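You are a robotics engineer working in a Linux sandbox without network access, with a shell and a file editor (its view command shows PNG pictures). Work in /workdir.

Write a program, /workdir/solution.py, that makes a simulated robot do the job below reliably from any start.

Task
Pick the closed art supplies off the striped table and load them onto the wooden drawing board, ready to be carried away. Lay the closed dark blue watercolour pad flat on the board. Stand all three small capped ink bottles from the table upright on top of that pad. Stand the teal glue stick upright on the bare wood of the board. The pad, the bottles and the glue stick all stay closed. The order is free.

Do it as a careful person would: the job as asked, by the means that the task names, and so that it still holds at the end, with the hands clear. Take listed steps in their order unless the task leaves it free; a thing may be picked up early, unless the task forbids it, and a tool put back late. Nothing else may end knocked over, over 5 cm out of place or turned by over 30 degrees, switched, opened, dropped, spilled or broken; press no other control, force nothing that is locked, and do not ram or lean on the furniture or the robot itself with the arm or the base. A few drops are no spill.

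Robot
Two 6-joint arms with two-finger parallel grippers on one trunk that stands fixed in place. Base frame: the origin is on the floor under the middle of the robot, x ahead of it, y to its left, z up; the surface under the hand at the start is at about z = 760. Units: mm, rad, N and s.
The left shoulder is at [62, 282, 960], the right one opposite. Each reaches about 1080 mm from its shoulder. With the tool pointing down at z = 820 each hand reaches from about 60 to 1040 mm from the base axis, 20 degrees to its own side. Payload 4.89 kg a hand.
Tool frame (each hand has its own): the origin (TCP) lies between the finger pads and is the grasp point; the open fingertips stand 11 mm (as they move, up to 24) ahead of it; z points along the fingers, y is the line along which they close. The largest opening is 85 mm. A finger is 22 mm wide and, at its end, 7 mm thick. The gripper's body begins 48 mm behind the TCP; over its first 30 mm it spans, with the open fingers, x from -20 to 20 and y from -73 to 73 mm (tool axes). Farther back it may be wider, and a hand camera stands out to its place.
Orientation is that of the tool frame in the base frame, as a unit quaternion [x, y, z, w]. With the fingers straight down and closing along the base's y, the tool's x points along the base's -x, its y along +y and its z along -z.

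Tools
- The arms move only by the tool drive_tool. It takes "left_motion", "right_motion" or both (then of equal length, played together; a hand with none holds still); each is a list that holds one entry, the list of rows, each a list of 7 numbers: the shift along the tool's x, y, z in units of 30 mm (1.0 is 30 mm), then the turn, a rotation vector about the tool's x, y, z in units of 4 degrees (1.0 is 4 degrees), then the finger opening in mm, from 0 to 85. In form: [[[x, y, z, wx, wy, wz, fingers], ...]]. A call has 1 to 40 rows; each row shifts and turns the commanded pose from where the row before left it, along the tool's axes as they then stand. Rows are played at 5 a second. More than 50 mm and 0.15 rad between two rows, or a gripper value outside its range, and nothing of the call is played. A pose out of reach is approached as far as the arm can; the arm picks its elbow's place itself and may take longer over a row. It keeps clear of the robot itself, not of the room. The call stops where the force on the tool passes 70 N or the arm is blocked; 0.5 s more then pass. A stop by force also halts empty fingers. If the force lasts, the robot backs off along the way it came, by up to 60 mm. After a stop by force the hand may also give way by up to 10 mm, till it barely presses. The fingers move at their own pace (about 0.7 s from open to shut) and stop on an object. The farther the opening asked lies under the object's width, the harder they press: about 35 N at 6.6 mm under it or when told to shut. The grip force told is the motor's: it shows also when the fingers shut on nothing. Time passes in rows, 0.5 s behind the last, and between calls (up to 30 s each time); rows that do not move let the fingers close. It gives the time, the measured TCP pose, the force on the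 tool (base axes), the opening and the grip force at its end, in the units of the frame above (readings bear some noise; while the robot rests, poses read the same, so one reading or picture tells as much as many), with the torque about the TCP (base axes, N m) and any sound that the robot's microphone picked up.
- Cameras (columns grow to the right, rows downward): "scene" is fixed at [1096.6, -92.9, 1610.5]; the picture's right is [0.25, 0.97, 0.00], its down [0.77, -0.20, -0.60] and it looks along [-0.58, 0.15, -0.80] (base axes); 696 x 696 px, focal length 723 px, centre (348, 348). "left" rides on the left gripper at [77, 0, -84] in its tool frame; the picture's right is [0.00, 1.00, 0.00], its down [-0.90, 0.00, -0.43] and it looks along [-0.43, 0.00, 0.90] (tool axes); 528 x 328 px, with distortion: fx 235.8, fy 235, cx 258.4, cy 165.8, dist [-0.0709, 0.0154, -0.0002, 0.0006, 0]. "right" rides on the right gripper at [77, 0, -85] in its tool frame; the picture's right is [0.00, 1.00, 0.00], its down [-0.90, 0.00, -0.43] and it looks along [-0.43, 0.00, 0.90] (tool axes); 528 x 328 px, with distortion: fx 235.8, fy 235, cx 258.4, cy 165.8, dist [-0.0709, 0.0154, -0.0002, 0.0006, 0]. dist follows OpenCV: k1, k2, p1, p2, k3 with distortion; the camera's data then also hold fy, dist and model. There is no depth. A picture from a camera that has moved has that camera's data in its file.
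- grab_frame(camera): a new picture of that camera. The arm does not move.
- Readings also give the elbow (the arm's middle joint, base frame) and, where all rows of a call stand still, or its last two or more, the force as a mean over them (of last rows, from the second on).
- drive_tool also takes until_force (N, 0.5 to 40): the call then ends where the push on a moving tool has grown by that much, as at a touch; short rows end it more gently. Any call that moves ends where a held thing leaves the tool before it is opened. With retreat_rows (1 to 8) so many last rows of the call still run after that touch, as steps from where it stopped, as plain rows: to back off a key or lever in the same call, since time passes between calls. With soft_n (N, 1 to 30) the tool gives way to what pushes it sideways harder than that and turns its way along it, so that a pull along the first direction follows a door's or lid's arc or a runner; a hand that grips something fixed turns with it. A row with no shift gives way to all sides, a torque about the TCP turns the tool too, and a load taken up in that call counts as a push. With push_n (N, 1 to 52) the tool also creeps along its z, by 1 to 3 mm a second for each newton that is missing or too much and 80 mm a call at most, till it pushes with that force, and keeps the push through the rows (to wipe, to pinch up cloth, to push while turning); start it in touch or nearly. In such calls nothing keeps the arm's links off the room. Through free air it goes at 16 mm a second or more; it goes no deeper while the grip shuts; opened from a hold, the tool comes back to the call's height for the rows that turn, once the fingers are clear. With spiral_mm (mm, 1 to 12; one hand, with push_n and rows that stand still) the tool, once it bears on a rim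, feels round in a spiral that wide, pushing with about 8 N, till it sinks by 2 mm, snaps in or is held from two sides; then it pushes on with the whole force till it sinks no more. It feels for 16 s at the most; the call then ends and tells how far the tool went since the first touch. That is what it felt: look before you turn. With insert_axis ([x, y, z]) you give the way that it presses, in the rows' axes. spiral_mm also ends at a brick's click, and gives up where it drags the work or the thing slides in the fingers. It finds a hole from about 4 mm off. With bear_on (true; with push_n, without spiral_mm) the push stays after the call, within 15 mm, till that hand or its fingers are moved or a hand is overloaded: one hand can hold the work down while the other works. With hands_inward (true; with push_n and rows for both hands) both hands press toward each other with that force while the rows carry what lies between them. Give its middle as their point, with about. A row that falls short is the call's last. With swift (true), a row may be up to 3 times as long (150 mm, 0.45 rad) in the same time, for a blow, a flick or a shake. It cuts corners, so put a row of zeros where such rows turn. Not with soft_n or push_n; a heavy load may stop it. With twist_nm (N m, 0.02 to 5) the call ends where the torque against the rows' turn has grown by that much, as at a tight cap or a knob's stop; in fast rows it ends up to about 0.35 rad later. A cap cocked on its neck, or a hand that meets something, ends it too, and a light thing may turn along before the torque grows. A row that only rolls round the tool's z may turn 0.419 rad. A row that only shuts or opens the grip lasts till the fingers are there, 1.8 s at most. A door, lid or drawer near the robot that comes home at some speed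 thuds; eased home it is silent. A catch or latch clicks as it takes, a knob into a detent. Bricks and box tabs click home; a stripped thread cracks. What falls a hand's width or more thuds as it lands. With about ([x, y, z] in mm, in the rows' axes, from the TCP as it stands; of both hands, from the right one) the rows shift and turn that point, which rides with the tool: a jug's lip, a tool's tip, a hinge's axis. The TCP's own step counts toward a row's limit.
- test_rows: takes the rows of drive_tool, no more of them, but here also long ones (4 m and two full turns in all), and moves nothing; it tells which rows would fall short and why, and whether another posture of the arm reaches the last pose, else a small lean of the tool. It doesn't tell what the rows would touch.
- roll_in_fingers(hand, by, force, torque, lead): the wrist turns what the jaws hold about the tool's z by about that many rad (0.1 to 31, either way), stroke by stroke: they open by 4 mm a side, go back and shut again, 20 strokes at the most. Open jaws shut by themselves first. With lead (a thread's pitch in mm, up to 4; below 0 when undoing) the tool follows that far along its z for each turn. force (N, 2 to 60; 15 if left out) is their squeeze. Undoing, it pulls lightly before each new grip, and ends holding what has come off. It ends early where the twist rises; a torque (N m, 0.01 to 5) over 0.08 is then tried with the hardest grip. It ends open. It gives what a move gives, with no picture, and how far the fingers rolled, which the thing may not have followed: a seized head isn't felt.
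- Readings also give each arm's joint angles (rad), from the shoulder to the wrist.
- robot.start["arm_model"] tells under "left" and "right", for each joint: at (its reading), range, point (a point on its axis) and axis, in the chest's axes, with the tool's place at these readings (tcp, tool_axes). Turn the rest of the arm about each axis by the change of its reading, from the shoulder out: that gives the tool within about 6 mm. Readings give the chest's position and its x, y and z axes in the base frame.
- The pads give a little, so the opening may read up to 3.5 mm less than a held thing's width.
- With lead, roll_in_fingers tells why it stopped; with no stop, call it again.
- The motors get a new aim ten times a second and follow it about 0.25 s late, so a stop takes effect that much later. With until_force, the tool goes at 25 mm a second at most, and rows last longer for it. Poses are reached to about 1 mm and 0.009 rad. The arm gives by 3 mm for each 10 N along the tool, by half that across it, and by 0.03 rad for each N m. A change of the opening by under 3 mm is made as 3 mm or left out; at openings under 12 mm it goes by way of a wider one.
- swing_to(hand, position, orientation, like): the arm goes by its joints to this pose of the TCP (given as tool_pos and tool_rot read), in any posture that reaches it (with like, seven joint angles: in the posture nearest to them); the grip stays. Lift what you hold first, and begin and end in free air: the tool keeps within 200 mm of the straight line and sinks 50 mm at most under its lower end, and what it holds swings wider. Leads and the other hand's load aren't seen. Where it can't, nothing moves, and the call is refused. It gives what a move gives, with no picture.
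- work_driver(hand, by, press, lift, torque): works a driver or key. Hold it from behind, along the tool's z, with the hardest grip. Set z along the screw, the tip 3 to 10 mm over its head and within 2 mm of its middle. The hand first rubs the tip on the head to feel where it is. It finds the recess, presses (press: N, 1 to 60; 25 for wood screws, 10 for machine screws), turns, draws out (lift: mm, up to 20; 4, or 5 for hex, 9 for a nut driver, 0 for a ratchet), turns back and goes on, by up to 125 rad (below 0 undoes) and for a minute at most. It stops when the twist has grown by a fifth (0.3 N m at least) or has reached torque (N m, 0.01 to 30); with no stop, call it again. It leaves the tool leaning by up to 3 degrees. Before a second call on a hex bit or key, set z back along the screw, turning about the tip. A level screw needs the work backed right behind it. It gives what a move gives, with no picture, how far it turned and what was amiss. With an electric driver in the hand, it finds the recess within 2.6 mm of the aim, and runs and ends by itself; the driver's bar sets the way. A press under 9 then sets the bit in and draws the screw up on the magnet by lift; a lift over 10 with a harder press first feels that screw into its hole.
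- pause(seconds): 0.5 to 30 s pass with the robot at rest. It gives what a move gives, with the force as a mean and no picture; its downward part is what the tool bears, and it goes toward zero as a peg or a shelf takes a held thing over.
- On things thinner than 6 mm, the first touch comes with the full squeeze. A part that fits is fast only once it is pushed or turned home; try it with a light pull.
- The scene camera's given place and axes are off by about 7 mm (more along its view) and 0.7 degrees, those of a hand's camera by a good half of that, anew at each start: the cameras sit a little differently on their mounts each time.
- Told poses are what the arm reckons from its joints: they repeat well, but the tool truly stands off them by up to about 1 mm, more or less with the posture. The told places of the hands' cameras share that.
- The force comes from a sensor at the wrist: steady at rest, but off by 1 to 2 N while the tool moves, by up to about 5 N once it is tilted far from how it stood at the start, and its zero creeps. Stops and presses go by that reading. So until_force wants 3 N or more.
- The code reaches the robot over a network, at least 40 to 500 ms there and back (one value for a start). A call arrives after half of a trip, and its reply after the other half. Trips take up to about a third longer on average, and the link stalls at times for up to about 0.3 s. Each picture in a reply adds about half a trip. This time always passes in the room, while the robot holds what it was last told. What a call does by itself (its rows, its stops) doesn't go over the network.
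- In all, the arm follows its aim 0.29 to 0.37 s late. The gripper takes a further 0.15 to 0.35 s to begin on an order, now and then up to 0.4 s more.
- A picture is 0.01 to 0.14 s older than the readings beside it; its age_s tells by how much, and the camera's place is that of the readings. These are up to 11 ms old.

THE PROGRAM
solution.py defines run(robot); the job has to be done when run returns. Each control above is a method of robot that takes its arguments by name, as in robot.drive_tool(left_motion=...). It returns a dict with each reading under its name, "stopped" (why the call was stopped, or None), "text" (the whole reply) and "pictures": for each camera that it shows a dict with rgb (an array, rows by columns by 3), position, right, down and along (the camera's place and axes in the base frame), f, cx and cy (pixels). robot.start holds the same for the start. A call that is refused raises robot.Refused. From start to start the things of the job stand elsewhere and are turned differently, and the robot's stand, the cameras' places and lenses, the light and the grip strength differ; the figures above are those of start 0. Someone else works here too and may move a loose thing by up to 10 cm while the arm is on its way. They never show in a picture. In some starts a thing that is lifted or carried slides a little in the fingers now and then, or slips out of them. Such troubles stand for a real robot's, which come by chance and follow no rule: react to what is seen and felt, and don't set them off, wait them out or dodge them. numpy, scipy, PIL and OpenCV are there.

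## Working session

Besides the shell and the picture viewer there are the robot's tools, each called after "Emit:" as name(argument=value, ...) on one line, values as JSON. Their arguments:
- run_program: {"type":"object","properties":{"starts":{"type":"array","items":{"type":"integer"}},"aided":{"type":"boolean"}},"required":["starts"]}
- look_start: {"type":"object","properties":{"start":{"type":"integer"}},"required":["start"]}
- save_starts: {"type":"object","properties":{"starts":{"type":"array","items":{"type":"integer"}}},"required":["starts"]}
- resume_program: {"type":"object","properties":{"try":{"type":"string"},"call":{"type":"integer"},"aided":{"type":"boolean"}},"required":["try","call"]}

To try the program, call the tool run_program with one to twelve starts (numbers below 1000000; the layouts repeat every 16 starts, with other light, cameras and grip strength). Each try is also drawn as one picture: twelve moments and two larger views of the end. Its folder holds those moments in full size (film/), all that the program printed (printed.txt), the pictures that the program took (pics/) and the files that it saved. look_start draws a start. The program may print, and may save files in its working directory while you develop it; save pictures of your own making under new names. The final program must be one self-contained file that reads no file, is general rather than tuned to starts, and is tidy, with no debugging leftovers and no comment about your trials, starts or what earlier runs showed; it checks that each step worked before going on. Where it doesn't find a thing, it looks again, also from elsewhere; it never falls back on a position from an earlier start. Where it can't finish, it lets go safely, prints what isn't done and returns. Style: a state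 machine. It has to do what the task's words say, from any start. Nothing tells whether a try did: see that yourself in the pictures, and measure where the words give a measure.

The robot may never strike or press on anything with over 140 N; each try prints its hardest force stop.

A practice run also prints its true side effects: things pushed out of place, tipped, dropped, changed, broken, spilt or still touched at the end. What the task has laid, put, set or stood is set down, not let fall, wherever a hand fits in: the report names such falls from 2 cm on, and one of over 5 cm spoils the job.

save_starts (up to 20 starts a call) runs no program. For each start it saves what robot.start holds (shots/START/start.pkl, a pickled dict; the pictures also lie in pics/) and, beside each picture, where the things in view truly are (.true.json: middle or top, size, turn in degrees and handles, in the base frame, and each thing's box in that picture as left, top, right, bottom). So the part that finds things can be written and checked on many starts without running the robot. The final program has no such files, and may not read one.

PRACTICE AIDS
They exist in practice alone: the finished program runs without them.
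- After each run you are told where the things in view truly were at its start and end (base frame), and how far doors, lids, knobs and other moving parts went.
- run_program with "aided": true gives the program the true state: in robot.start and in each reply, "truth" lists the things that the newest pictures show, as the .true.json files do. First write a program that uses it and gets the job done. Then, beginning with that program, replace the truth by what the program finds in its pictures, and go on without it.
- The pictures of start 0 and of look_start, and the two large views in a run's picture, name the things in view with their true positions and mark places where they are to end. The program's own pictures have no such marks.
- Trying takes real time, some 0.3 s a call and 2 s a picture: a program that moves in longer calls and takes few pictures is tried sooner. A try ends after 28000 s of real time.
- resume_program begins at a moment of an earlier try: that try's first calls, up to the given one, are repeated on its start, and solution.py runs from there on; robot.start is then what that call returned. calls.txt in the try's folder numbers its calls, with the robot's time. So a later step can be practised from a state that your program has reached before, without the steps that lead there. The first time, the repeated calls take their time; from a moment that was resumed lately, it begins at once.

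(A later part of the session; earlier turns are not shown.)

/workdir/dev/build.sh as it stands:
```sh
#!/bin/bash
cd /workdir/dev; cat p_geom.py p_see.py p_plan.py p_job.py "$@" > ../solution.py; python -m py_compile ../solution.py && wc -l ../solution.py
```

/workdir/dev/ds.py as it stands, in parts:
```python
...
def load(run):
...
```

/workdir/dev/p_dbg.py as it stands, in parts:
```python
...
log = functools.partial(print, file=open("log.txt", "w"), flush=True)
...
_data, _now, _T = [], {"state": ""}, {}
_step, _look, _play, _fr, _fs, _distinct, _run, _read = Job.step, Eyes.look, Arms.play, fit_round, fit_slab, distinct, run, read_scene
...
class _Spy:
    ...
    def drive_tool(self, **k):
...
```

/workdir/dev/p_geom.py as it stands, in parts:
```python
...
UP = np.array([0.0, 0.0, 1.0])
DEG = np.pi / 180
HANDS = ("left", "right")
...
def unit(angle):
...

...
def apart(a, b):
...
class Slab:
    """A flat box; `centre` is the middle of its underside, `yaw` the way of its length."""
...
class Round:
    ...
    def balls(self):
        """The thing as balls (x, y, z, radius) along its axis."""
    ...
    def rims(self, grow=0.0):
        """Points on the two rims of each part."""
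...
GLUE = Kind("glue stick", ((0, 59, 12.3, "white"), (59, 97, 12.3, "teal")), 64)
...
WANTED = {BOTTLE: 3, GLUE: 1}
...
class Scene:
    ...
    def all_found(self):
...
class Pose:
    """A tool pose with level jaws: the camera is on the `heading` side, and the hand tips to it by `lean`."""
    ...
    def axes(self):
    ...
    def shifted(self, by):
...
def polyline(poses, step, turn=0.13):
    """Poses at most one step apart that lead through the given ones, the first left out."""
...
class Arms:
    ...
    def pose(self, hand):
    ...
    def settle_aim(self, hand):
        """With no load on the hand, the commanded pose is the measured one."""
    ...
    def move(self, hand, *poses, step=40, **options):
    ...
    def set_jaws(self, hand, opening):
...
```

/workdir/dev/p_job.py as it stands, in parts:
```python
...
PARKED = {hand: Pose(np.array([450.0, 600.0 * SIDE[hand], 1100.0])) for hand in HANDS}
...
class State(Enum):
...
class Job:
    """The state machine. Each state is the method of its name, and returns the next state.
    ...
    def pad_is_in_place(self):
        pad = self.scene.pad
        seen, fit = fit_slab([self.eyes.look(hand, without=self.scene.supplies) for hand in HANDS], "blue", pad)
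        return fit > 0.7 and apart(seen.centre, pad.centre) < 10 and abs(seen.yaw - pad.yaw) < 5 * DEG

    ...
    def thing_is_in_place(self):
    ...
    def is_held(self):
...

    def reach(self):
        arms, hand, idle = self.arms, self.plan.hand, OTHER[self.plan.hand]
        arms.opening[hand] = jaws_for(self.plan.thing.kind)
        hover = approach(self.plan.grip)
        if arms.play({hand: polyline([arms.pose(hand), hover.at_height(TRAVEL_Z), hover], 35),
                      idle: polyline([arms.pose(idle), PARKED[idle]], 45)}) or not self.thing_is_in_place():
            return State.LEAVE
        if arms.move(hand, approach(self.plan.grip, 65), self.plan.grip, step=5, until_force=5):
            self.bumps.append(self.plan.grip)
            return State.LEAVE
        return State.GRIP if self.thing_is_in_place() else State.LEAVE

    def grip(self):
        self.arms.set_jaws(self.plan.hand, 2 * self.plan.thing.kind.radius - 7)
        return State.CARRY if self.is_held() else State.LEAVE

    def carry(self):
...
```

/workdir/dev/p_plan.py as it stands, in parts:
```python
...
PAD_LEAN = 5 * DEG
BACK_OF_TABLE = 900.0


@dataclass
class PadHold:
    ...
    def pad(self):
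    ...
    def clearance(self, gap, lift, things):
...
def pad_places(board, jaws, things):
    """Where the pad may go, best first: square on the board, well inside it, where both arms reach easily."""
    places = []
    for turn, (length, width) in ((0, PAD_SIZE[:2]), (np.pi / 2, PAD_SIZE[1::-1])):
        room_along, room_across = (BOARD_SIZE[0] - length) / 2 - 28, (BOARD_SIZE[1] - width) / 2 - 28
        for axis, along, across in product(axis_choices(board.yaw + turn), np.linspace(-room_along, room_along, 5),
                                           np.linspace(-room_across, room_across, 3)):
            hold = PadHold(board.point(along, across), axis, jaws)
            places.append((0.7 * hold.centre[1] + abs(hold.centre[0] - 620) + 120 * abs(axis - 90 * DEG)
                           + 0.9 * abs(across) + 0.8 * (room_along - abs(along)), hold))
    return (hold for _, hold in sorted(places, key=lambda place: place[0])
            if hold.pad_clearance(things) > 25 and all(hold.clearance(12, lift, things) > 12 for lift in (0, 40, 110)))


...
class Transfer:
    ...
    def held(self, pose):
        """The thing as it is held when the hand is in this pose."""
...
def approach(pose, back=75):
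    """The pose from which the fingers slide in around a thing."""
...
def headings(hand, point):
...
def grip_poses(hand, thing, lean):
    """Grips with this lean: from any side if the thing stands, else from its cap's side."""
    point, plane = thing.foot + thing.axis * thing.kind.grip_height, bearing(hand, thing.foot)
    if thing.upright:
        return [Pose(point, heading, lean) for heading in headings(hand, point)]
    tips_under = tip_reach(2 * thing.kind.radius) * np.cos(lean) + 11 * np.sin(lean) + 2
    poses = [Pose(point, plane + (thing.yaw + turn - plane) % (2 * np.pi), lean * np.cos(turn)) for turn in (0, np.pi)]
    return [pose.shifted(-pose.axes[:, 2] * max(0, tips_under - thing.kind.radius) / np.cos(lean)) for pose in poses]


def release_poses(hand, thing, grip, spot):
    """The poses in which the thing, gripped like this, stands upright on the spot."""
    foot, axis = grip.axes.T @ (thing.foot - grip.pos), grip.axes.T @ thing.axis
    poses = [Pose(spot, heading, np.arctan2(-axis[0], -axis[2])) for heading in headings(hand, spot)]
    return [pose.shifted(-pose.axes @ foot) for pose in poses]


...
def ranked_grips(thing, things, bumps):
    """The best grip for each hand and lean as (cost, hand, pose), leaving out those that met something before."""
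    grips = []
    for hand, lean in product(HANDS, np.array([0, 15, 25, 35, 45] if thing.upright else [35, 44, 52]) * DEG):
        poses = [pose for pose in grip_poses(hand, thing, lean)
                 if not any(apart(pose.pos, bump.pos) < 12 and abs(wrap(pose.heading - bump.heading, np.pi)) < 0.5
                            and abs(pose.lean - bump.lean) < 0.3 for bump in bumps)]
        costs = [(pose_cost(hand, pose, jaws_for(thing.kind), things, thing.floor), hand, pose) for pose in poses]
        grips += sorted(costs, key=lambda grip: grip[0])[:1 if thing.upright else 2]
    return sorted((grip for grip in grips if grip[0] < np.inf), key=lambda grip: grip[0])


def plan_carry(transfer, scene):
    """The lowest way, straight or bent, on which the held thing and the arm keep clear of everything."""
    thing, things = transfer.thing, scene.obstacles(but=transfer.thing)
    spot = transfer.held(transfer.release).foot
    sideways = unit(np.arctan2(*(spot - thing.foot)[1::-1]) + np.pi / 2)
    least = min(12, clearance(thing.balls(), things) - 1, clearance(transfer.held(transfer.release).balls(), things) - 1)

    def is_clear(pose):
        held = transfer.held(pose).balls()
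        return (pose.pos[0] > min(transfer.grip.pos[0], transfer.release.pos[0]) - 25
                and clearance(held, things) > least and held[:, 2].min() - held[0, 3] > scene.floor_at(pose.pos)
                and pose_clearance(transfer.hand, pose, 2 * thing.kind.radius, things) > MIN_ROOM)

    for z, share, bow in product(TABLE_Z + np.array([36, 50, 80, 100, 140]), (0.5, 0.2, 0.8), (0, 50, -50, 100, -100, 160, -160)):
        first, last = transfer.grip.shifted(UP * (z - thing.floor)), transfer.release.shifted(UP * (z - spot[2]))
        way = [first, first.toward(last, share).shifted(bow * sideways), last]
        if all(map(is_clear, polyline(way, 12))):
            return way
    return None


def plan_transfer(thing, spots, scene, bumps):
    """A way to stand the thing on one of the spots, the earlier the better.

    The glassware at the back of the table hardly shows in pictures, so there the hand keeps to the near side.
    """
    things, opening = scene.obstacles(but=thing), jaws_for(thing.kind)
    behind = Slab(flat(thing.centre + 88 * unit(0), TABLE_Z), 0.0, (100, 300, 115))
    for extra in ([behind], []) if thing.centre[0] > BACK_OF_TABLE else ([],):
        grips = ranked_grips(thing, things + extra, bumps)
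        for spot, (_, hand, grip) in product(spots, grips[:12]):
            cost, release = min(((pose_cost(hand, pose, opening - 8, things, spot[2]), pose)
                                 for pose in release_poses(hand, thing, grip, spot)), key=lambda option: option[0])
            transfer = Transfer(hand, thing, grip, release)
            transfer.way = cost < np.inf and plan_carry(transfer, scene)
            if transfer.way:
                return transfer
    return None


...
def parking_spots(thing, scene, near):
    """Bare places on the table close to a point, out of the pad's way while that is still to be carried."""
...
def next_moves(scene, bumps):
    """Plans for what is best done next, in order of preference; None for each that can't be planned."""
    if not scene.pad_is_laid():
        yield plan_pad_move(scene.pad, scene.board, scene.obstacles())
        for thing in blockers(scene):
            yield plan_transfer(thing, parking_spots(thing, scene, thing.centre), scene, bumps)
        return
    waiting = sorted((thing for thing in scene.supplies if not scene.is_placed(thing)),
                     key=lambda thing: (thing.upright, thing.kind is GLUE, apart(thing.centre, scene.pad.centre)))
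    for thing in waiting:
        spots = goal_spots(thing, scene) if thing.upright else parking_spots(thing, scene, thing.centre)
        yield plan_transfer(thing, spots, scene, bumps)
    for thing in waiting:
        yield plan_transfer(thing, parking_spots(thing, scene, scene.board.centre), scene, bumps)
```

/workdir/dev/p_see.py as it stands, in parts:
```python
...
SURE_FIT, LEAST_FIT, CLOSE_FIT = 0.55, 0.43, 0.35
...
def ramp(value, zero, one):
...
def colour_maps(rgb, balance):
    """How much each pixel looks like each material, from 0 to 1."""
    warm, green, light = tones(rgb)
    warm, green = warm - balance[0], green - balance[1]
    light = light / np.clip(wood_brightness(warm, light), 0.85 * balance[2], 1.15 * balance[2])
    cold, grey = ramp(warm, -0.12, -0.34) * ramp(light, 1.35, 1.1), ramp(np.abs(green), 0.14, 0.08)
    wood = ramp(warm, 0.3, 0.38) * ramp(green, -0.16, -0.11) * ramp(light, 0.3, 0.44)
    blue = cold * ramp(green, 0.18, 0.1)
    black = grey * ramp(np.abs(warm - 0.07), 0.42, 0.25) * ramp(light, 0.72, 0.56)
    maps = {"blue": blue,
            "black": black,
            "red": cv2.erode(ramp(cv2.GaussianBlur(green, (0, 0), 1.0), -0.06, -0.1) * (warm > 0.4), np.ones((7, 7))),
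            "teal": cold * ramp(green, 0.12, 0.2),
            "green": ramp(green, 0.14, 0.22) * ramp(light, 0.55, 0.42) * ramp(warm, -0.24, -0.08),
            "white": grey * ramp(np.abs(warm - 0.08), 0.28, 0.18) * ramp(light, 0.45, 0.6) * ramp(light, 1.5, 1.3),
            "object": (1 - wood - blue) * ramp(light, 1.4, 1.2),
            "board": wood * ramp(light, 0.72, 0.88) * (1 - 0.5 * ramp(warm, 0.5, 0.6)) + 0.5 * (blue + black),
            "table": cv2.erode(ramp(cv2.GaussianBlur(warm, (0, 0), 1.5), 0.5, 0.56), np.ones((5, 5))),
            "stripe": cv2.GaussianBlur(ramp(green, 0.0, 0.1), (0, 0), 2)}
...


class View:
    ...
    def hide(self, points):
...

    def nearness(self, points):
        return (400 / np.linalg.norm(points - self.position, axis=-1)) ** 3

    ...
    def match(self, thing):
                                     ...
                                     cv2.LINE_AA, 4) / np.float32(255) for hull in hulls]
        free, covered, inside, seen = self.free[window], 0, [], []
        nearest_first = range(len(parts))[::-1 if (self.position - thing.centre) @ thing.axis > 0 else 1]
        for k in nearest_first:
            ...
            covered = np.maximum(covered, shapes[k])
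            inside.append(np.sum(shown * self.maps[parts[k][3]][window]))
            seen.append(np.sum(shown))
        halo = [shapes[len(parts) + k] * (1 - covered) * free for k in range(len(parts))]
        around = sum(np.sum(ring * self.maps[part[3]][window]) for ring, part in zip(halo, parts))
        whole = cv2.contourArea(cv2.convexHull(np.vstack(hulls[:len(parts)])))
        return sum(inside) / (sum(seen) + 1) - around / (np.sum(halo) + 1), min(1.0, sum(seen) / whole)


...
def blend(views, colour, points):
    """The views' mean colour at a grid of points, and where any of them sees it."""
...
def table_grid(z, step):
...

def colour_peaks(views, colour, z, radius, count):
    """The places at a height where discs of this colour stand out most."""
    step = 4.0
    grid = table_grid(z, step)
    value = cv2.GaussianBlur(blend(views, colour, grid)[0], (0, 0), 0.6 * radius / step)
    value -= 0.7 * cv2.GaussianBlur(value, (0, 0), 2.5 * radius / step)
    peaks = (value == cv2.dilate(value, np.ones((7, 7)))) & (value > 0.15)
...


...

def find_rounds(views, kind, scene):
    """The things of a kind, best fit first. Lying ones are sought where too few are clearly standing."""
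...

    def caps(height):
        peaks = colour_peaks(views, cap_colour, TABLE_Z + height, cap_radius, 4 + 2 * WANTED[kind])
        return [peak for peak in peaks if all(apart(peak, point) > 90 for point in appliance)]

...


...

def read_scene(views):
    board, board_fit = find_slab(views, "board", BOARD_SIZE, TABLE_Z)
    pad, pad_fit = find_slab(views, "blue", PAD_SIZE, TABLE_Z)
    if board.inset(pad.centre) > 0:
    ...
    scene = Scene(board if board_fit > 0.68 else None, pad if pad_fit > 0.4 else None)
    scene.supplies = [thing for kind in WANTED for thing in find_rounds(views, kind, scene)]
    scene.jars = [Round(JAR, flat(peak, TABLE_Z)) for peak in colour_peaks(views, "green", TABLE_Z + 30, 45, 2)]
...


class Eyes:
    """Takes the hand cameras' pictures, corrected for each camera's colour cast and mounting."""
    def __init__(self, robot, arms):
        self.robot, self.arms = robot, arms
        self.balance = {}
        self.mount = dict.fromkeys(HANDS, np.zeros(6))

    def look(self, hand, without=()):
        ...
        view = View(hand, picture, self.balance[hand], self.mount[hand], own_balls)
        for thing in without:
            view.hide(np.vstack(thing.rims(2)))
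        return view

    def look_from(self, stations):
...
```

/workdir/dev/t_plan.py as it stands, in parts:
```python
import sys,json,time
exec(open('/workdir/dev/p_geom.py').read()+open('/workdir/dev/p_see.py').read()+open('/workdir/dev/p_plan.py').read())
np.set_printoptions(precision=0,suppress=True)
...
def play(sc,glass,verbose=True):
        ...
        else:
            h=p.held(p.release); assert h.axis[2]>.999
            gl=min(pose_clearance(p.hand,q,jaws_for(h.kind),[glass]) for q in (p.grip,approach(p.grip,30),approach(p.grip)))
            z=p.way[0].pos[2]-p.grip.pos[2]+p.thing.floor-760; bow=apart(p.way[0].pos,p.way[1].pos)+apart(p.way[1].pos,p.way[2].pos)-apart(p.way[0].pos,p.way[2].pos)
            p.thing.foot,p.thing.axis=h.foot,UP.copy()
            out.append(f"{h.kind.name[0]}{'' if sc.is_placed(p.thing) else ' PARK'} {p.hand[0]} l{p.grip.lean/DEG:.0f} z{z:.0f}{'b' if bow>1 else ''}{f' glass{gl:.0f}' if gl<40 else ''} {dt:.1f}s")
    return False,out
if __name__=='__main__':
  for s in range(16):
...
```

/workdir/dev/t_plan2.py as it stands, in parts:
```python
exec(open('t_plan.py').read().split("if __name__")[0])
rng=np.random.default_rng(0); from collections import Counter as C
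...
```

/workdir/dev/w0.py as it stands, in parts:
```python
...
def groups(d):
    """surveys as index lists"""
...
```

View /tmp/a.png

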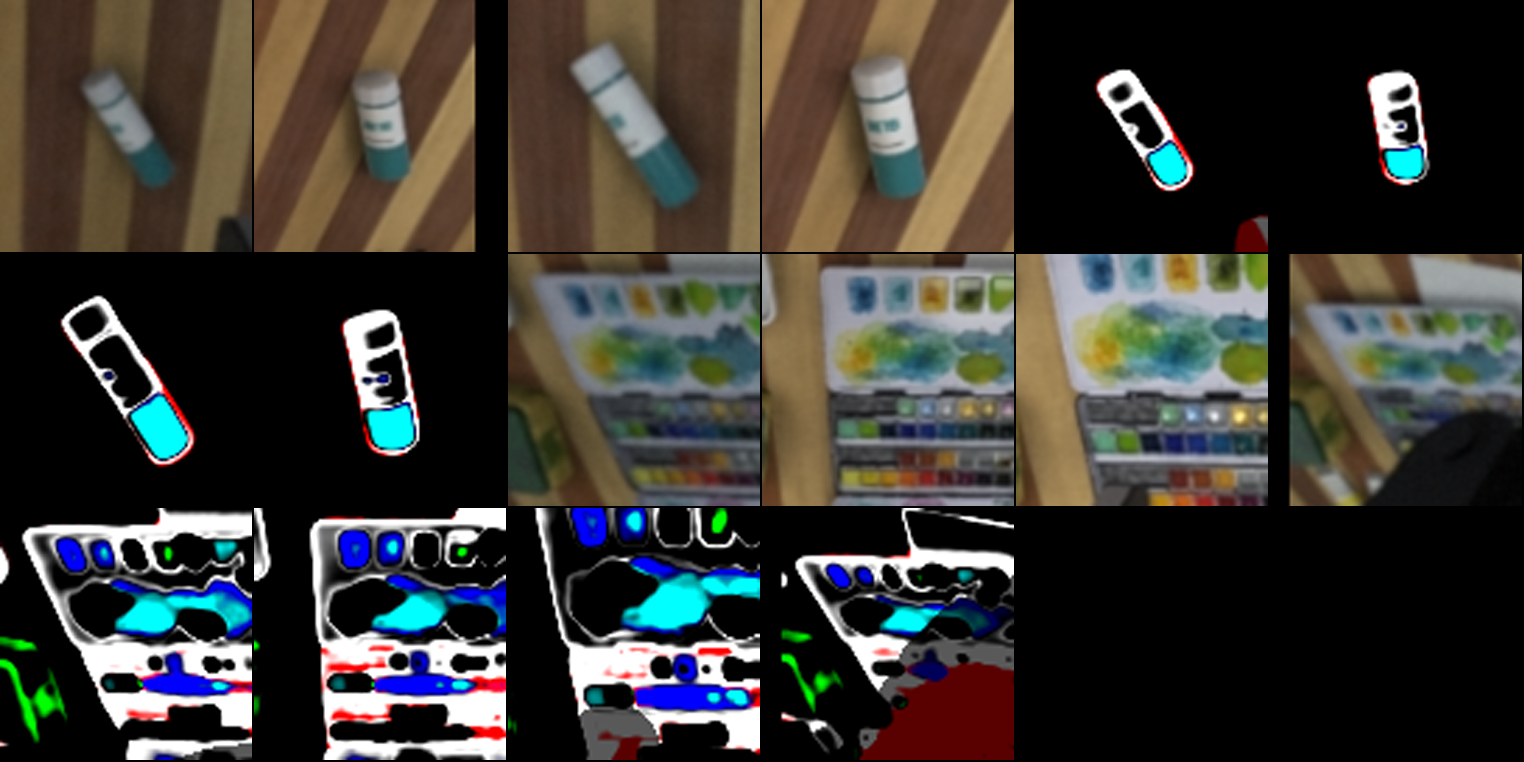

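```bash
cd /workdir/dev; python - <<'EOF'
s=open('p_see.py').read()
def rep(a,b):
    global s
    assert a in s, a
    s=s.replace(a,b)
rep('''    maps = {"blue": blue,''','''    white = grey * ramp(np.abs(warm - 0.08), 0.28, 0.18) * ramp(light, 0.45, 0.6)
    maps = {"blue": blue,''')
rep('''            "white": grey * ramp(np.abs(warm - 0.08), 0.28, 0.18) * ramp(light, 0.45, 0.6) * ramp(light, 1.5, 1.3),
''','''            "white": white,
            "shaded white": white * ramp(light, 1.5, 1.3),
''')
rep('''        free, covered, inside, seen = self.free[window], 0, [], []
''','''        layers = [self.maps["shaded white" if colour == "white" and thing.upright else colour][window]
                  for *_, colour in parts]
        free, covered, inside, seen = self.free[window], 0, [], []
''')
rep("np.sum(shown * self.maps[parts[k][3]][window])","np.sum(shown * layers[k])")
rep('''        around = sum(np.sum(ring * self.maps[part[3]][window]) for ring, part in zip(halo, parts))
''','''        around = np.sum(np.multiply(halo, layers))
''')
rep('''def colour_peaks(views, colour, z, radius, count):
    """The places at a height where discs of this colour stand out most."""
    step = 4.0
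    grid = table_grid(z, step)
    value = cv2.GaussianBlur(blend(views, colour, grid)[0], (0, 0), 0.6 * radius / step)
''','''def colour_peaks(views, colour, z, radius, count, backdrop=()):
    """The places at a height where discs of this colour stand out most, unless the backdrop views show them too."""
    step = 4.0
    grid = table_grid(z, step)
    value = blend(views, colour, grid)[0]
    if backdrop:
        value = np.maximum(value - cv2.dilate(blend(backdrop, colour, grid)[0], np.ones((3, 3))), 0)
    value = cv2.GaussianBlur(value, (0, 0), 0.6 * radius / step)
''')
rep("def find_rounds(views, kind, scene):","def find_rounds(views, backdrop, kind, scene):")
rep("cap_radius, 4 + 2 * WANTED[kind])","cap_radius, 4 + 2 * WANTED[kind], backdrop)")
rep("def read_scene(views):","def read_scene(views, backdrop):")
rep("find_rounds(views, kind, scene)]","find_rounds(views, backdrop, kind, scene)]")
rep('''        self.balance = {}
''','''        self.balance = {}
        self.backdrop = []
''')
rep('''        for thing in without:
            view.hide(np.vstack(thing.rims(2)))
        return view
''','''        view.leave_out(without)
        return view
''')
rep('''    def nearness(self, points):''','''    def leave_out(self, things):
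        for thing in things:
            self.hide(np.vstack(thing.rims(3)))

    def nearness(self, points):''')
s+='''
    def read(self, views):
        """The scene in these views. The first ones that show every supply are kept, without those, as the backdrop."""
        scene = read_scene(views, self.backdrop[:len(views)])
        if scene.all_found() and not self.backdrop:
            self.backdrop = views
            for view in views:
                view.leave_out(scene.supplies)
        return scene
'''
open('p_see.py','w').write(s)

s=open('p_job.py').read()
s=s.replace("read_scene(","self.eyes.read(")
rep("apart(seen.centre, pad.centre) < 10 and abs(seen.yaw - pad.yaw) < 5 * DEG","apart(seen.centre, pad.centre) < 18 and abs(seen.yaw - pad.yaw) < 6 * DEG")
rep('''                      idle: polyline([arms.pose(idle), PARKED[idle]], 45)}) or not self.thing_is_in_place():
            return State.LEAVE
        if arms.move(hand, approach(self.plan.grip, 65), self.plan.grip, step=5, until_force=5):
            self.bumps.append(self.plan.grip)
            return State.LEAVE
        return State.GRIP if self.thing_is_in_place() else State.LEAVE

    def grip(self):
        self.arms.set_jaws(self.plan.hand, 2 * self.plan.thing.kind.radius - 7)
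        return State.CARRY if self.is_held() else State.LEAVE
''','''                      idle: polyline([arms.pose(idle), PARKED[idle]], 45)}) or not self.thing_is_in_place():
            return self.miss()
        arms.move(hand, self.plan.grip, step=5, until_force=5)
        arrived = np.linalg.norm(arms.pose(hand).pos - self.plan.grip.pos) < 7
        return State.GRIP if arrived and self.thing_is_in_place() else self.miss()

    def grip(self):
        self.arms.set_jaws(self.plan.hand, 2 * self.plan.thing.kind.radius - 7)
        return State.CARRY if self.is_held() else self.miss()
''')
rep('''    def reach(self):''','''    def miss(self):
        """Notes the grip as one not to try again."""
        self.misses.append(self.plan.grip)
        return State.LEAVE

    def reach(self):''')
s=s.replace("bumps","misses")
open('p_job.py','w').write(s)

s=open('p_plan.py').read()
s=s.replace("bumps","misses").replace("bump","miss").replace("leaving out those that met something before","leaving out those that missed before")
rep("abs(hold.centre[0] - 620) + 120 * abs(axis - 90 * DEG)\n","abs(hold.centre[0] - min(board.centre[0], 620))\n                           + 120 * abs(axis - 90 * DEG)")
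rep("DEG)                           + 0.9","DEG) + 0.9")
rep('''    """Grips with this lean: from any side if the thing stands, else from its cap's side."""''','''    """Grips with this lean: from any side if the thing stands, else across it and leaning toward its cap."""''')
rep("+ 11 * np.sin(lean) + 2","+ 11 * abs(np.sin(lean)) + 2")
rep('''def release_poses(hand, thing, grip, spot):
    """The poses in which the thing, gripped like this, stands upright on the spot."""
    foot, axis = grip.axes.T @ (thing.foot - grip.pos), grip.axes.T @ thing.axis
    poses = [Pose(spot, heading, np.arctan2(-axis[0], -axis[2])) for heading in headings(hand, spot)]
    return [pose.shifted(-pose.axes @ foot) for pose in poses]
''','''def release_poses(hand, thing, grip, spot, stand):
    """The poses in which the thing, gripped like this, stands on the spot, or lies there with its cap to the robot."""
    centre, axis = grip.axes.T @ (thing.centre - grip.pos), grip.axes.T @ thing.axis
    lean, height = (np.arctan2(-axis[0], -axis[2]), thing.kind.height / 2) if stand else (grip.lean, thing.kind.radius)
    poses = [Pose(spot + height * UP, heading, lean) for heading in headings(hand, spot)]
    return [pose.shifted(-pose.axes @ centre) for pose in poses if stand or pose.axes[0] @ axis < -0.6]
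''')
rep('''def ranked_grips(thing, things, misses):''','''def ranked_grips(thing, leans, things, misses):''')
rep("product(HANDS, np.array([0, 15, 25, 35, 45] if thing.upright else [35, 44, 52]) * DEG)","product(HANDS, np.array(leans) * DEG)")
rep('''    spot = transfer.held(transfer.release).foot
    sideways = unit(np.arctan2(*(spot - thing.foot)[1::-1]) + np.pi / 2)
    least = min(12, clearance(thing.balls(), things) - 1, clearance(transfer.held(transfer.release).balls(), things) - 1)
''','''    goal = transfer.held(transfer.release)
    sideways = unit(np.arctan2(*(goal.foot - thing.foot)[1::-1]) + np.pi / 2)
    least = min(13, clearance(thing.balls(), things), clearance(goal.balls(), things)) - 1
''')
rep("UP * (z - spot[2])","UP * (z - goal.floor)")
rep('''def plan_transfer(thing, spots, scene, misses):
    """A way to stand the thing on one of the spots, the earlier the better.
''','''def plan_transfer(thing, spots, scene, misses, stand=True):
    """A way to stand the thing on one of the spots, the earlier the better, or else to lay it there.
''')
rep('''    behind = Slab(''','''    leans = (0, 15, 25, 35, 45) if thing.upright else (35, 44, 52) if stand else (0, 20, -20, -35)
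    behind = Slab(''')
rep("ranked_grips(thing, things + extra, misses)","ranked_grips(thing, leans, things + extra, misses)")
rep("release_poses(hand, thing, grip, spot)), key","release_poses(hand, thing, grip, spot, stand)), key")
rep('''    for thing in waiting:
        yield plan_transfer(thing, parking_spots(thing, scene, scene.board.centre), scene, misses)
''','''    for thing in waiting:
        yield plan_transfer(thing, parking_spots(thing, scene, HANDY_PLACE), scene, misses, stand=thing.upright)
''')
rep("BACK_OF_TABLE = 900.0\n","BACK_OF_TABLE = 900.0\nHANDY_PLACE = (640.0, 0.0)\n")
open('p_plan.py','w').write(s)

s=open('t_plan.py').read()
rep("h=p.held(p.release); assert h.axis[2]>.999","h=p.held(p.release)")
rep("p.thing.foot,p.thing.axis=h.foot,UP.copy()","p.thing.foot,p.thing.axis=h.foot,h.axis")
rep("' PARK'}","' PARK' if h.upright else ' LAY'}")
open('t_plan.py','w').write(s)
s=open('p_dbg.py').read()
rep('''def read_scene(views):
    _now["sc"] = []
    return _read(views)''','''def read_scene(views, backdrop):
    _now["sc"] = []
    return _read(views, backdrop)''')
open('p_dbg.py','w').write(s)
EOF
python t_plan.py | cut -c1-70 | grep -v True; python t_plan2.py lie 96
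cat > w2.py <<'EOF'
exec(open('w0.py').read())
import sys
_d=distinct
def distinct(fits,least):
    if least==LEAST_FIT:
        o=[]
        for t,s in sorted(fits,key=lambda f:-f[1]):
            if all(apart(t.centre,q.centre)>37 for q,_ in o): o.append((t,s))
        SC.append('['+' '.join(f"{s:.2f}{'' if t.upright else 'L%d'%(t.yaw/DEG)}"+(str(t.centre[:2].round().astype(int).tolist()) if not t.upright or s<.55 else '') for t,s in o[:5])+']')
    return _d(fits,least)
def replay(run,which=None):
    global SC
    d=load(run); E=Eyes(None,None)
    for k,g in enumerate(groups(d)):
        if which and k not in which: continue
        SC=[]; sc=E.read([view(d,i) for i in g]); print(run,k,len(g),*SC)
if __name__=='__main__':
    for a in sys.argv[1:]:
        r,*w=a.split(':'); replay(r,[int(x) for x in w])
EOF
python w2.py 018_start349:0:1:4:5:12 018_start350:0:5 018_start344:0:5
```

```text
0 True i PARK r l-44 z36 0.1s | i l l0 z36 0.3s | g l l0 z36 0.2s ('ink bottle', array([ 560., -217.,  781.]), -34)
1 True i PARK r l35 z36 0.1s | i l l0 z36 0.4s | g l l0 z36 0.3s ('ink bottle', array([546., 123., 787.]), -142)
2 True i PARK l l-44 z36 0.1s | i l l0 z36 0.3s | g l l0 z36 0.2s ('ink bottle', array([635., 186., 787.]), 13)
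3 True i PARK r l35 z36b 0.1s | i l l0 z36 0.3s | g l l35 z36 0.1s ('ink bottle', array([649., 229., 800.]), -143)
4 True i PARK r l35 z36 0.1s | i l l0 z36 0.3s | g l l15 z36 0.1s ('ink bottle', array([ 555., -189.,  781.]), -91)
3 False i l l0 z36 0.4s | i r l0 z36 0.3s | STUCK ('glue stick', array([1030.,  170.,  772.]), -68)
10 False i l l0 z36 0.4s | i l l0 z36 0.4s | STUCK ('glue stick', array([1046.,  197.,  772.]), -74)
lie bad 2 of 96 parks 94
018_start349 0 10 [0.74 0.68 0.67 0.23[784, -707] 0.20[1260, 26]] [0.71 0.20[834, -168] 0.19[990, -76] 0.10[826, -118]]
018_start349 1 6 [0.74 0.70 0.67] [0.71]
018_start349 4 6 [0.76 0.69 0.60] [0.71]
018_start349 5 6 [0.76 0.69 0.61] [0.72L34[821, 326]]
018_start349 12 10 [0.73 0.64 0.60 0.09[1194, 805] 0.08[434, -94]] [0.73L34[821, 326] 0.06[821, 385]]
018_start350 0 10 [0.74 0.64 0.64 0.37[1238, -38] 0.20[712, -761]] [0.79 0.20[988, -126] 0.20[831, -206] 0.10[826, -157] 0.05[835, -274]]
018_start350 5 6 [0.75 0.72 0.67] [0.77]
018_start344 0 10 [0.76 0.65 0.64 0.37[1232, -35] 0.19[700, -760]] [0.76 0.21[989, -125] 0.19[832, -203] 0.12[1006, -206] 0.11[827, -156]]
018_start344 5 6 [0.78 0.74 0.74] [0.69]
```

```bash
cd /workdir/dev; cat > p_inj.py <<'EOF'


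# ---- development fault injection (not part of the final program)
_carry, _carry_pad, _inj = Job.carry, Job.carry_pad, {"n": Counter()}
def _rng(job):
    if "rng" not in _inj: _inj["rng"] = np.random.default_rng(int(job.arms.robot.start["pictures"]["left"]["rgb"].sum()))
    return _inj["rng"]
def carry(self):
    p, a, r = self.plan, self.arms, _rng(self)
    kind = p.thing.kind
    _inj["n"][kind] += 1
    if _inj["n"][kind] not in ((1,) if kind is GLUE else (2,)) or not p.thing.upright: return _carry(self)
    a.move(p.hand, p.way[0], step=12)
    path = polyline(p.way, 25); k = int(r.integers(1, len(path)))
    lean = r.choice([-1, 1]) * (10 if kind is GLUE else 42) * DEG
    path = [replace(q, lean=q.lean + lean * min(1, (i + 1) / max(k - 1, 6))) for i, q in enumerate(path)]
    rows = a.rows(p.hand, path[:k + 3] + path[k + 2:k + 3] * 2)
    for row in rows[k:]: row[6] += 18
    a.reading = a.robot.drive_tool(**{p.hand + "_motion": [rows[:40]]}); a.settle_aim(p.hand)
    log("  INJECT drop", kind.name, "row", k, "of", len(path), a.pose(p.hand).pos)
    return State.LEAVE
def carry_pad(self):
    r = _rng(self); _inj["n"]["pad"] += 1
    if _inj["n"]["pad"] > 1: return _carry_pad(self)
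    k = int(r.integers(len(self.plan.way) // 3, len(self.plan.way) - 4)); log("  INJECT pad", k, "of", len(self.plan.way))
    class H:
        def __init__(s, h, g): s.h, s.g = h, g
        def hands(s, bite): return s.h.hands(bite + s.g)
        centre = property(lambda s: s.h.centre)
    self.plan.way = [H(h, 8 * (i >= k)) for i, h in enumerate(self.plan.way)]
    return _carry_pad(self)
Job.carry, Job.carry_pad = carry, carry_pad
EOF
./build.sh p_dbg.py p_inj.py
```

```text
1301 ../solution.py
```

Emit:
run_program(starts=[401,402,404,406,411,413], aided=true)

```text
start 401: the program ran to its end; ended at 298 s after 184 calls; force stops 0; side effects: none; picture: runs/019_start401/film.png
truly, at the start (base frame, mm): small watercolour block middle [465.0, -69.0, 765.0], turned 100.0 degrees; drawing board middle [541.0, 288.0, 763.0], turned 86.0 degrees; red ink bottle middle [520.0, -260.0, 791.0], turned -90.0 degrees; green ink bottle middle [630.0, -300.0, 791.0], turned -90.0 degrees; blue ink bottle middle [650.0, 0.0, 791.0], turned -90.0 degrees; glue stick middle [782.0, 174.0, 808.0], turned 10.0 degrees; lid middle [520.0, -260.0, 818.0], turned -90.0 degrees; lid middle [630.0, -300.0, 818.0], turned -90.0 degrees; lid middle [650.0, 0.0, 818.0], turned -90.0 degrees; small watercolour block cover middle [466.0, -69.0, 772.0], turned to -0.0 degrees (shut 0.0, open 180.0); flower painting middle [843.0, 30.0, 761.0], its own corners [[764.0, 112.0, 762.0], [775.0, -57.0, 763.0], [920.0, -50.0, 762.0], [914.0, 115.0, 762.0]], 0% lying open; mixing flap middle [790.0, -215.0, 772.0], turned to 180.0 degrees (shut 0.0, open 180.0); kneaded eraser middle [964.0, 208.0, 766.0]; blank sheet middle [775.0, 590.0, 760.0], its own corners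 [[695.0, 667.0, 761.0], [706.0, 502.0, 761.0], [856.0, 513.0, 761.0], [844.0, 677.0, 761.0]], 0% lying open; mixing dish middle [745.0, -410.0, 767.0], turned -87.0 degrees; paper towel middle [770.0, -145.0, 760.0], its own corners [[717.0, -64.0, 761.0], [690.0, -201.0, 760.0], [823.0, -227.0, 760.0], [849.0, -89.0, 761.0]], 0% lying open
truly, at the end (base frame, mm): small watercolour block middle [535.0, 225.0, 771.0], turned 87.0 degrees; drawing board middle [541.0, 288.0, 763.0], turned 86.0 degrees; red ink bottle middle [562.0, 219.0, 809.0], turned -55.0 degrees; green ink bottle middle [507.0, 172.0, 809.0], turned -46.0 degrees; blue ink bottle middle [514.0, 276.0, 809.0], turned -67.0 degrees; glue stick middle [608.0, 374.0, 814.0], turned 37.0 degrees; lid middle [514.0, 276.0, 836.0], turned -67.0 degrees; lid middle [562.0, 219.0, 836.0], turned -55.0 degrees; lid middle [507.0, 172.0, 836.0], turned -46.0 degrees; small watercolour block cover middle [537.0, 225.0, 778.0], turned to -0.0 degrees (shut 0.0, open 180.0); paper towel middle [770.0, -145.0, 760.0], its own corners [[717.0, -64.0, 761.0], [690.0, -201.0, 760.0], [823.0, -227.0, 760.0], [849.0, -89.0, 761.0]], 0% lying open
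truly, parts that move: small watercolour block cover turns from 0 (shut) to 180 (open) degrees: -0 at the start, -0 to -0 on the way, -0 at the end; mixing flap turns from 0 (shut) to 180 (open) degrees: 180 at the start, 180 to 180 on the way, 180 at the end
Done.

start 402: the program ran to its end; ended at 533 s after 261 calls; force stops 0; side effects: none; picture: runs/019_start402/film.png
truly, at the start (base frame, mm): small watercolour block middle [547.0, -52.0, 765.0], turned 104.0 degrees; drawing board middle [581.0, 289.0, 763.0], turned 0.0 degrees; red ink bottle middle [570.0, -210.0, 791.0], turned -90.0 degrees; green ink bottle middle [680.0, -250.0, 791.0], turned -90.0 degrees; blue ink bottle middle [700.0, 50.0, 791.0], turned -90.0 degrees; glue stick middle [852.0, 463.0, 808.0], turned 36.0 degrees; lid middle [570.0, -210.0, 818.0], turned -90.0 degrees; small watercolour block cover middle [548.0, -52.0, 772.0], turned to -0.0 degrees (shut 0.0, open 180.0); lid middle [680.0, -250.0, 818.0], turned -90.0 degrees; lid middle [700.0, 50.0, 818.0], turned -90.0 degrees; blank sheet middle [825.0, 640.0, 760.0], its own corners [[745.0, 717.0, 761.0], [756.0, 552.0, 761.0], [906.0, 563.0, 761.0], [894.0, 727.0, 761.0]], 0% lying open; paper towel middle [820.0, -95.0, 760.0], its own corners [[767.0, -14.0, 761.0], [740.0, -151.0, 760.0], [873.0, -177.0, 760.0], [899.0, -39.0, 761.0]], 0% lying open; mixing flap middle [840.0, -165.0, 772.0], turned to 180.0 degrees (shut 0.0, open 180.0)
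truly, at the end (base frame, mm): small watercolour block middle [580.0, 291.0, 771.0], turned 91.0 degrees; drawing board middle [581.0, 289.0, 763.0], turned 0.0 degrees; red ink bottle middle [605.0, 291.0, 809.0], turned -146.0 degrees; green ink bottle middle [554.0, 238.0, 809.0], turned -49.0 degrees; blue ink bottle middle [553.0, 342.0, 809.0], turned -64.0 degrees; glue stick middle [723.0, 193.0, 814.0], turned 146.0 degrees; lid middle [553.0, 342.0, 836.0], turned -64.0 degrees; lid middle [605.0, 291.0, 836.0], turned -146.0 degrees; lid middle [554.0, 238.0, 836.0], turned -49.0 degrees; small watercolour block cover middle [581.0, 291.0, 778.0], turned to -0.0 degrees (shut 0.0, open 180.0)
truly, parts that move: small watercolour block cover turns from 0 (shut) to 180 (open) degrees: -0 at the start, -0 to -0 on the way, -0 at the end; mixing flap turns from 0 (shut) to 180 (open) degrees: 180 at the start, 180 to 180 on the way, 180 at the end; brush drawer slides from 0 (shut) to 300 (open) mm: 0 at the start, 0 to 0 on the way, 0 at the end; tube drawer slides from 0 (shut) to 300 (open) mm: 0 at the start, 0 to 0 on the way, 0 at the end
Done.

start 404: the program ran to its end; ended at 441 s after 245 calls; force stops 0; side effects: none; picture: runs/019_start404/film.png
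truly, at the start (base frame, mm): small watercolour block middle [537.0, -45.0, 765.0], turned -114.0 degrees; drawing board middle [734.0, 279.0, 763.0], turned -175.0 degrees; red ink bottle middle [570.0, -260.0, 791.0], turned -90.0 degrees; green ink bottle middle [680.0, -300.0, 791.0], turned -90.0 degrees; blue ink bottle middle [700.0, 0.0, 791.0], turned -90.0 degrees; glue stick middle [955.0, 204.0, 808.0], turned -16.0 degrees; lid middle [680.0, -300.0, 818.0], turned -90.0 degrees; lid middle [570.0, -260.0, 818.0], turned -90.0 degrees; mixing dish middle [795.0, -410.0, 767.0], turned -87.0 degrees; mixing flap middle [840.0, -215.0, 772.0], turned to 180.0 degrees (shut 0.0, open 180.0); lid middle [700.0, 0.0, 818.0], turned -90.0 degrees; paper towel middle [820.0, -145.0, 760.0], its own corners [[767.0, -64.0, 761.0], [740.0, -201.0, 760.0], [873.0, -227.0, 760.0], [899.0, -89.0, 761.0]], 0% lying open; small watercolour block cover middle [536.0, -45.0, 772.0], turned to -0.0 degrees (shut 0.0, open 180.0); pearl green pan middle [910.0, -253.0, 767.0], turned -90.0 degrees; pearl blue pan middle [910.0, -237.0, 767.0], turned -90.0 degrees; silver pan middle [910.0, -221.0, 767.0], turned -90.0 degrees
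truly, at the end (base frame, mm): small watercolour block middle [650.0, 272.0, 771.0], turned -85.0 degrees; drawing board middle [734.0, 279.0, 763.0], turned -175.0 degrees; red ink bottle middle [673.0, 274.0, 809.0], turned 1.0 degrees; green ink bottle middle [626.0, 218.0, 809.0], turned -49.0 degrees; blue ink bottle middle [617.0, 321.0, 809.0], turned -64.0 degrees; glue stick middle [807.0, 222.0, 814.0], turned -20.0 degrees; lid middle [617.0, 321.0, 836.0], turned -64.0 degrees; lid middle [626.0, 218.0, 836.0], turned -49.0 degrees; lid middle [673.0, 274.0, 836.0], turned 1.0 degrees; small watercolour block cover middle [648.0, 272.0, 778.0], turned to -0.0 degrees (shut 0.0, open 180.0)
truly, parts that move: mixing flap turns from 0 (shut) to 180 (open) degrees: 180 at the start, 180 to 180 on the way, 180 at the end; small watercolour block cover turns from 0 (shut) to 180 (open) degrees: -0 at the start, -0 to -0 on the way, -0 at the end; brush drawer slides from 0 (shut) to 300 (open) mm: 0 at the start, 0 to 0 on the way, 0 at the end; tube drawer slides from 0 (shut) to 300 (open) mm: 0 at the start, 0 to 0 on the way, 0 at the end; dial turns from 0 (shut) to 355 (open) degrees: 0 at the start, 0 to 0 on the way, 0 at the end
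Done.

start 406: the program ran to its end; ended at 391 s after 239 calls; force stops 0; side effects: none; picture: runs/019_start406/film.png
truly, at the start (base frame, mm): small watercolour block middle [498.0, -98.0, 765.0], turned 176.0 degrees; drawing board middle [597.0, 287.0, 763.0], turned -100.0 degrees; red ink bottle middle [520.0, -210.0, 791.0], turned -90.0 degrees; green ink bottle middle [630.0, -250.0, 791.0], turned -90.0 degrees; blue ink bottle middle [650.0, 50.0, 791.0], turned -90.0 degrees; glue stick middle [868.0, 232.0, 808.0], turned -132.0 degrees; lid middle [630.0, -250.0, 818.0], turned -90.0 degrees; lid middle [520.0, -210.0, 818.0], turned -90.0 degrees; mixing dish middle [745.0, -360.0, 767.0], turned -87.0 degrees; mixing flap middle [790.0, -165.0, 772.0], turned to 180.0 degrees (shut 0.0, open 180.0); measuring jug middle [745.0, -590.0, 832.0], turned -98.0 degrees; sponge middle [890.0, -350.0, 776.0]; pearl green pan middle [860.0, -203.0, 767.0], turned -90.0 degrees; small watercolour block cover middle [498.0, -97.0, 772.0], turned to -0.0 degrees (shut 0.0, open 180.0); lid middle [650.0, 50.0, 818.0], turned -90.0 degrees; mint pan middle [882.0, -251.0, 767.0], turned -90.0 degrees
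truly, at the end (base frame, mm): small watercolour block middle [587.0, 224.0, 771.0], turned -100.0 degrees; drawing board middle [597.0, 287.0, 763.0], turned -100.0 degrees; red ink bottle middle [610.0, 217.0, 809.0], turned -176.0 degrees; green ink bottle middle [553.0, 174.0, 809.0], turned -54.0 degrees; blue ink bottle middle [568.0, 276.0, 809.0], turned -70.0 degrees; glue stick middle [681.0, 378.0, 814.0], turned -32.0 degrees; lid middle [568.0, 276.0, 836.0], turned -70.0 degrees; lid middle [610.0, 217.0, 836.0], turned -176.0 degrees; lid middle [553.0, 174.0, 836.0], turned -54.0 degrees; small watercolour block cover middle [585.0, 224.0, 778.0], turned to -0.0 degrees (shut 0.0, open 180.0)
truly, parts that move: mixing flap turns from 0 (shut) to 180 (open) degrees: 180 at the start, 180 to 180 on the way, 180 at the end; small watercolour block cover turns from 0 (shut) to 180 (open) degrees: -0 at the start, -0 to -0 on the way, -0 at the end; brush drawer slides from 0 (shut) to 300 (open) mm: 0 at the start, 0 to 0 on the way, 0 at the end
Done.

start 411: the program crashed; ended at 151 s after 91 calls; force stops 0; side effects: ink red is still touched; picture: runs/019_start411/film.png
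truly, at the start (base frame, mm): small watercolour block middle [491.0, -134.0, 765.0], turned 116.0 degrees; drawing board middle [539.0, 240.0, 763.0], turned -101.0 degrees; red ink bottle middle [520.0, -310.0, 791.0], turned -90.0 degrees; green ink bottle middle [630.0, -350.0, 791.0], turned -90.0 degrees; blue ink bottle middle [650.0, -50.0, 791.0], turned -90.0 degrees; glue stick middle [769.0, 245.0, 808.0], turned 110.0 degrees; lid middle [630.0, -350.0, 818.0], turned -90.0 degrees; lid middle [520.0, -310.0, 818.0], turned -90.0 degrees; mixing flap middle [790.0, -265.0, 772.0], turned to 180.0 degrees (shut 0.0, open 180.0); small watercolour block cover middle [492.0, -133.0, 772.0], turned to -0.0 degrees (shut 0.0, open 180.0); lid middle [650.0, -50.0, 818.0], turned -90.0 degrees; mixing dish middle [745.0, -460.0, 767.0], turned -87.0 degrees; paper towel middle [770.0, -195.0, 760.0], its own corners [[717.0, -114.0, 761.0], [690.0, -251.0, 760.0], [823.0, -277.0, 760.0], [849.0, -139.0, 761.0]], 0% lying open; pearl green pan middle [860.0, -303.0, 767.0], turned -90.0 degrees; pearl blue pan middle [860.0, -287.0, 767.0], turned -90.0 degrees; silver pan middle [860.0, -271.0, 767.0], turned -90.0 degrees
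truly, at the end (base frame, mm): small watercolour block middle [527.0, 178.0, 771.0], turned 79.0 degrees; drawing board middle [539.0, 240.0, 763.0], turned -101.0 degrees; red ink bottle middle [520.0, -310.0, 828.0], turned -90.0 degrees; green ink bottle middle [630.0, -350.0, 791.0], turned -90.0 degrees; blue ink bottle middle [512.0, 233.0, 809.0], turned -65.0 degrees; glue stick middle [769.0, 245.0, 808.0], turned 110.0 degrees; lid middle [520.0, -310.0, 855.0], turned -90.0 degrees; tube drawer middle [596.0, -440.0, 648.0], slid to 0.0 (shut 0.0, open 300.0); mixing dish middle [745.0, -460.0, 767.0], turned -87.0 degrees; mixing flap middle [790.0, -265.0, 772.0], turned to 180.0 degrees (shut 0.0, open 180.0); paper towel middle [770.0, -195.0, 760.0], its own corners [[717.0, -114.0, 761.0], [690.0, -251.0, 760.0], [823.0, -277.0, 760.0], [849.0, -139.0, 761.0]], 0% lying open; pearl green pan middle [860.0, -303.0, 767.0], turned -90.0 degrees; pearl blue pan middle [860.0, -287.0, 767.0], turned -90.0 degrees; silver pan middle [860.0, -271.0, 767.0], turned -90.0 degrees; bright gold pan middle [861.0, -255.0, 767.0], turned -90.0 degrees; pale gold pan middle [861.0, -239.0, 767.0], turned -90.0 degrees
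truly, parts that move: mixing flap turns from 0 (shut) to 180 (open) degrees: 180 at the start, 180 to 180 on the way, 180 at the end; small watercolour block cover turns from 0 (shut) to 180 (open) degrees: -0 at the start, -0 to -0 on the way, -0 at the end; tube drawer slides from 0 (shut) to 300 (open) mm: 0 at the start, 0 to 0 on the way, 0 at the end; brush drawer slides from 0 (shut) to 300 (open) mm: 0 at the start, 0 to 0 on the way, 0 at the end
Traceback (most recent call last):
  File "solution.py", line 1265, in run
    _run(_Spy(robot))
    ~~~~^^^^^^^^^^^^^
  File "solution.py", line 1194, in run
    state = job.step(state)
  File "solution.py", line 1207, in step
    new = _step(self, state)
  File "solution.py", line 1043, in step
    return getattr(self, state.name.lower())()
           ~~~~~~~~~~~~~~~~~~~~~~~~~~~~~~~~~^^
  File "solution.py", line 1288, in carry
    a.reading = a.robot.drive_tool(**{p.hand + "_motion": [rows[:40]]}); a.settle_aim(p.hand)
                ~~~~~~~~~~~~~~~~~~^^^^^^^^^^^^^^^^^^^^^^^^^^^^^^^^^^^^^
  File "solution.py", line 1232, in drive_tool
    r = self._r.drive_tool(**k)
Refused: row 1 steps farther than a row can; nothing moved

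start 413: the program ran to its end; ended at 431 s after 256 calls; force stops 0; side effects: none; picture: runs/019_start413/film.png
truly, at the start (base frame, mm): small watercolour block middle [535.0, -66.0, 765.0], turned -25.0 degrees; drawing board middle [584.0, 442.0, 763.0], turned -95.0 degrees; red ink bottle middle [570.0, -210.0, 791.0], turned -90.0 degrees; green ink bottle middle [680.0, -250.0, 791.0], turned -90.0 degrees; blue ink bottle middle [700.0, 50.0, 791.0], turned -90.0 degrees; glue stick middle [798.0, 195.0, 808.0], turned -26.0 degrees; lid middle [570.0, -210.0, 818.0], turned -90.0 degrees; lid middle [680.0, -250.0, 818.0], turned -90.0 degrees; small watercolour block cover middle [534.0, -67.0, 772.0], turned to -0.0 degrees (shut 0.0, open 180.0); lid middle [700.0, 50.0, 818.0], turned -90.0 degrees; paper towel middle [820.0, -95.0, 760.0], its own corners [[767.0, -14.0, 761.0], [740.0, -151.0, 760.0], [873.0, -177.0, 760.0], [899.0, -39.0, 761.0]], 0% lying open; mixing flap middle [840.0, -165.0, 772.0], turned to 180.0 degrees (shut 0.0, open 180.0); mixing dish middle [795.0, -360.0, 767.0], turned -87.0 degrees
truly, at the end (base frame, mm): small watercolour block middle [581.0, 380.0, 771.0], turned -95.0 degrees; drawing board middle [584.0, 442.0, 763.0], turned -95.0 degrees; red ink bottle middle [607.0, 377.0, 809.0], turned -143.0 degrees; green ink bottle middle [548.0, 328.0, 809.0], turned -45.0 degrees; blue ink bottle middle [558.0, 433.0, 809.0], turned -57.0 degrees; glue stick middle [690.0, 573.0, 814.0], turned -37.0 degrees; lid middle [548.0, 328.0, 836.0], turned -45.0 degrees; lid middle [558.0, 433.0, 836.0], turned -57.0 degrees; lid middle [607.0, 377.0, 836.0], turned -143.0 degrees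; small watercolour block cover middle [579.0, 380.0, 778.0], turned to -0.0 degrees (shut 0.0, open 180.0)
truly, parts that move: small watercolour block cover turns from 0 (shut) to 180 (open) degrees: -0 at the start, -0 to -0 on the way, -0 at the end; mixing flap turns from 0 (shut) to 180 (open) degrees: 180 at the start, 180 to 180 on the way, 180 at the end; tube drawer slides from 0 (shut) to 300 (open) mm: 0 at the start, 0 to 0 on the way, 0 at the end; brush drawer slides from 0 (shut) to 300 (open) mm: 0 at the start, 0 to 0 on the way, 0 at the end
Done.
```

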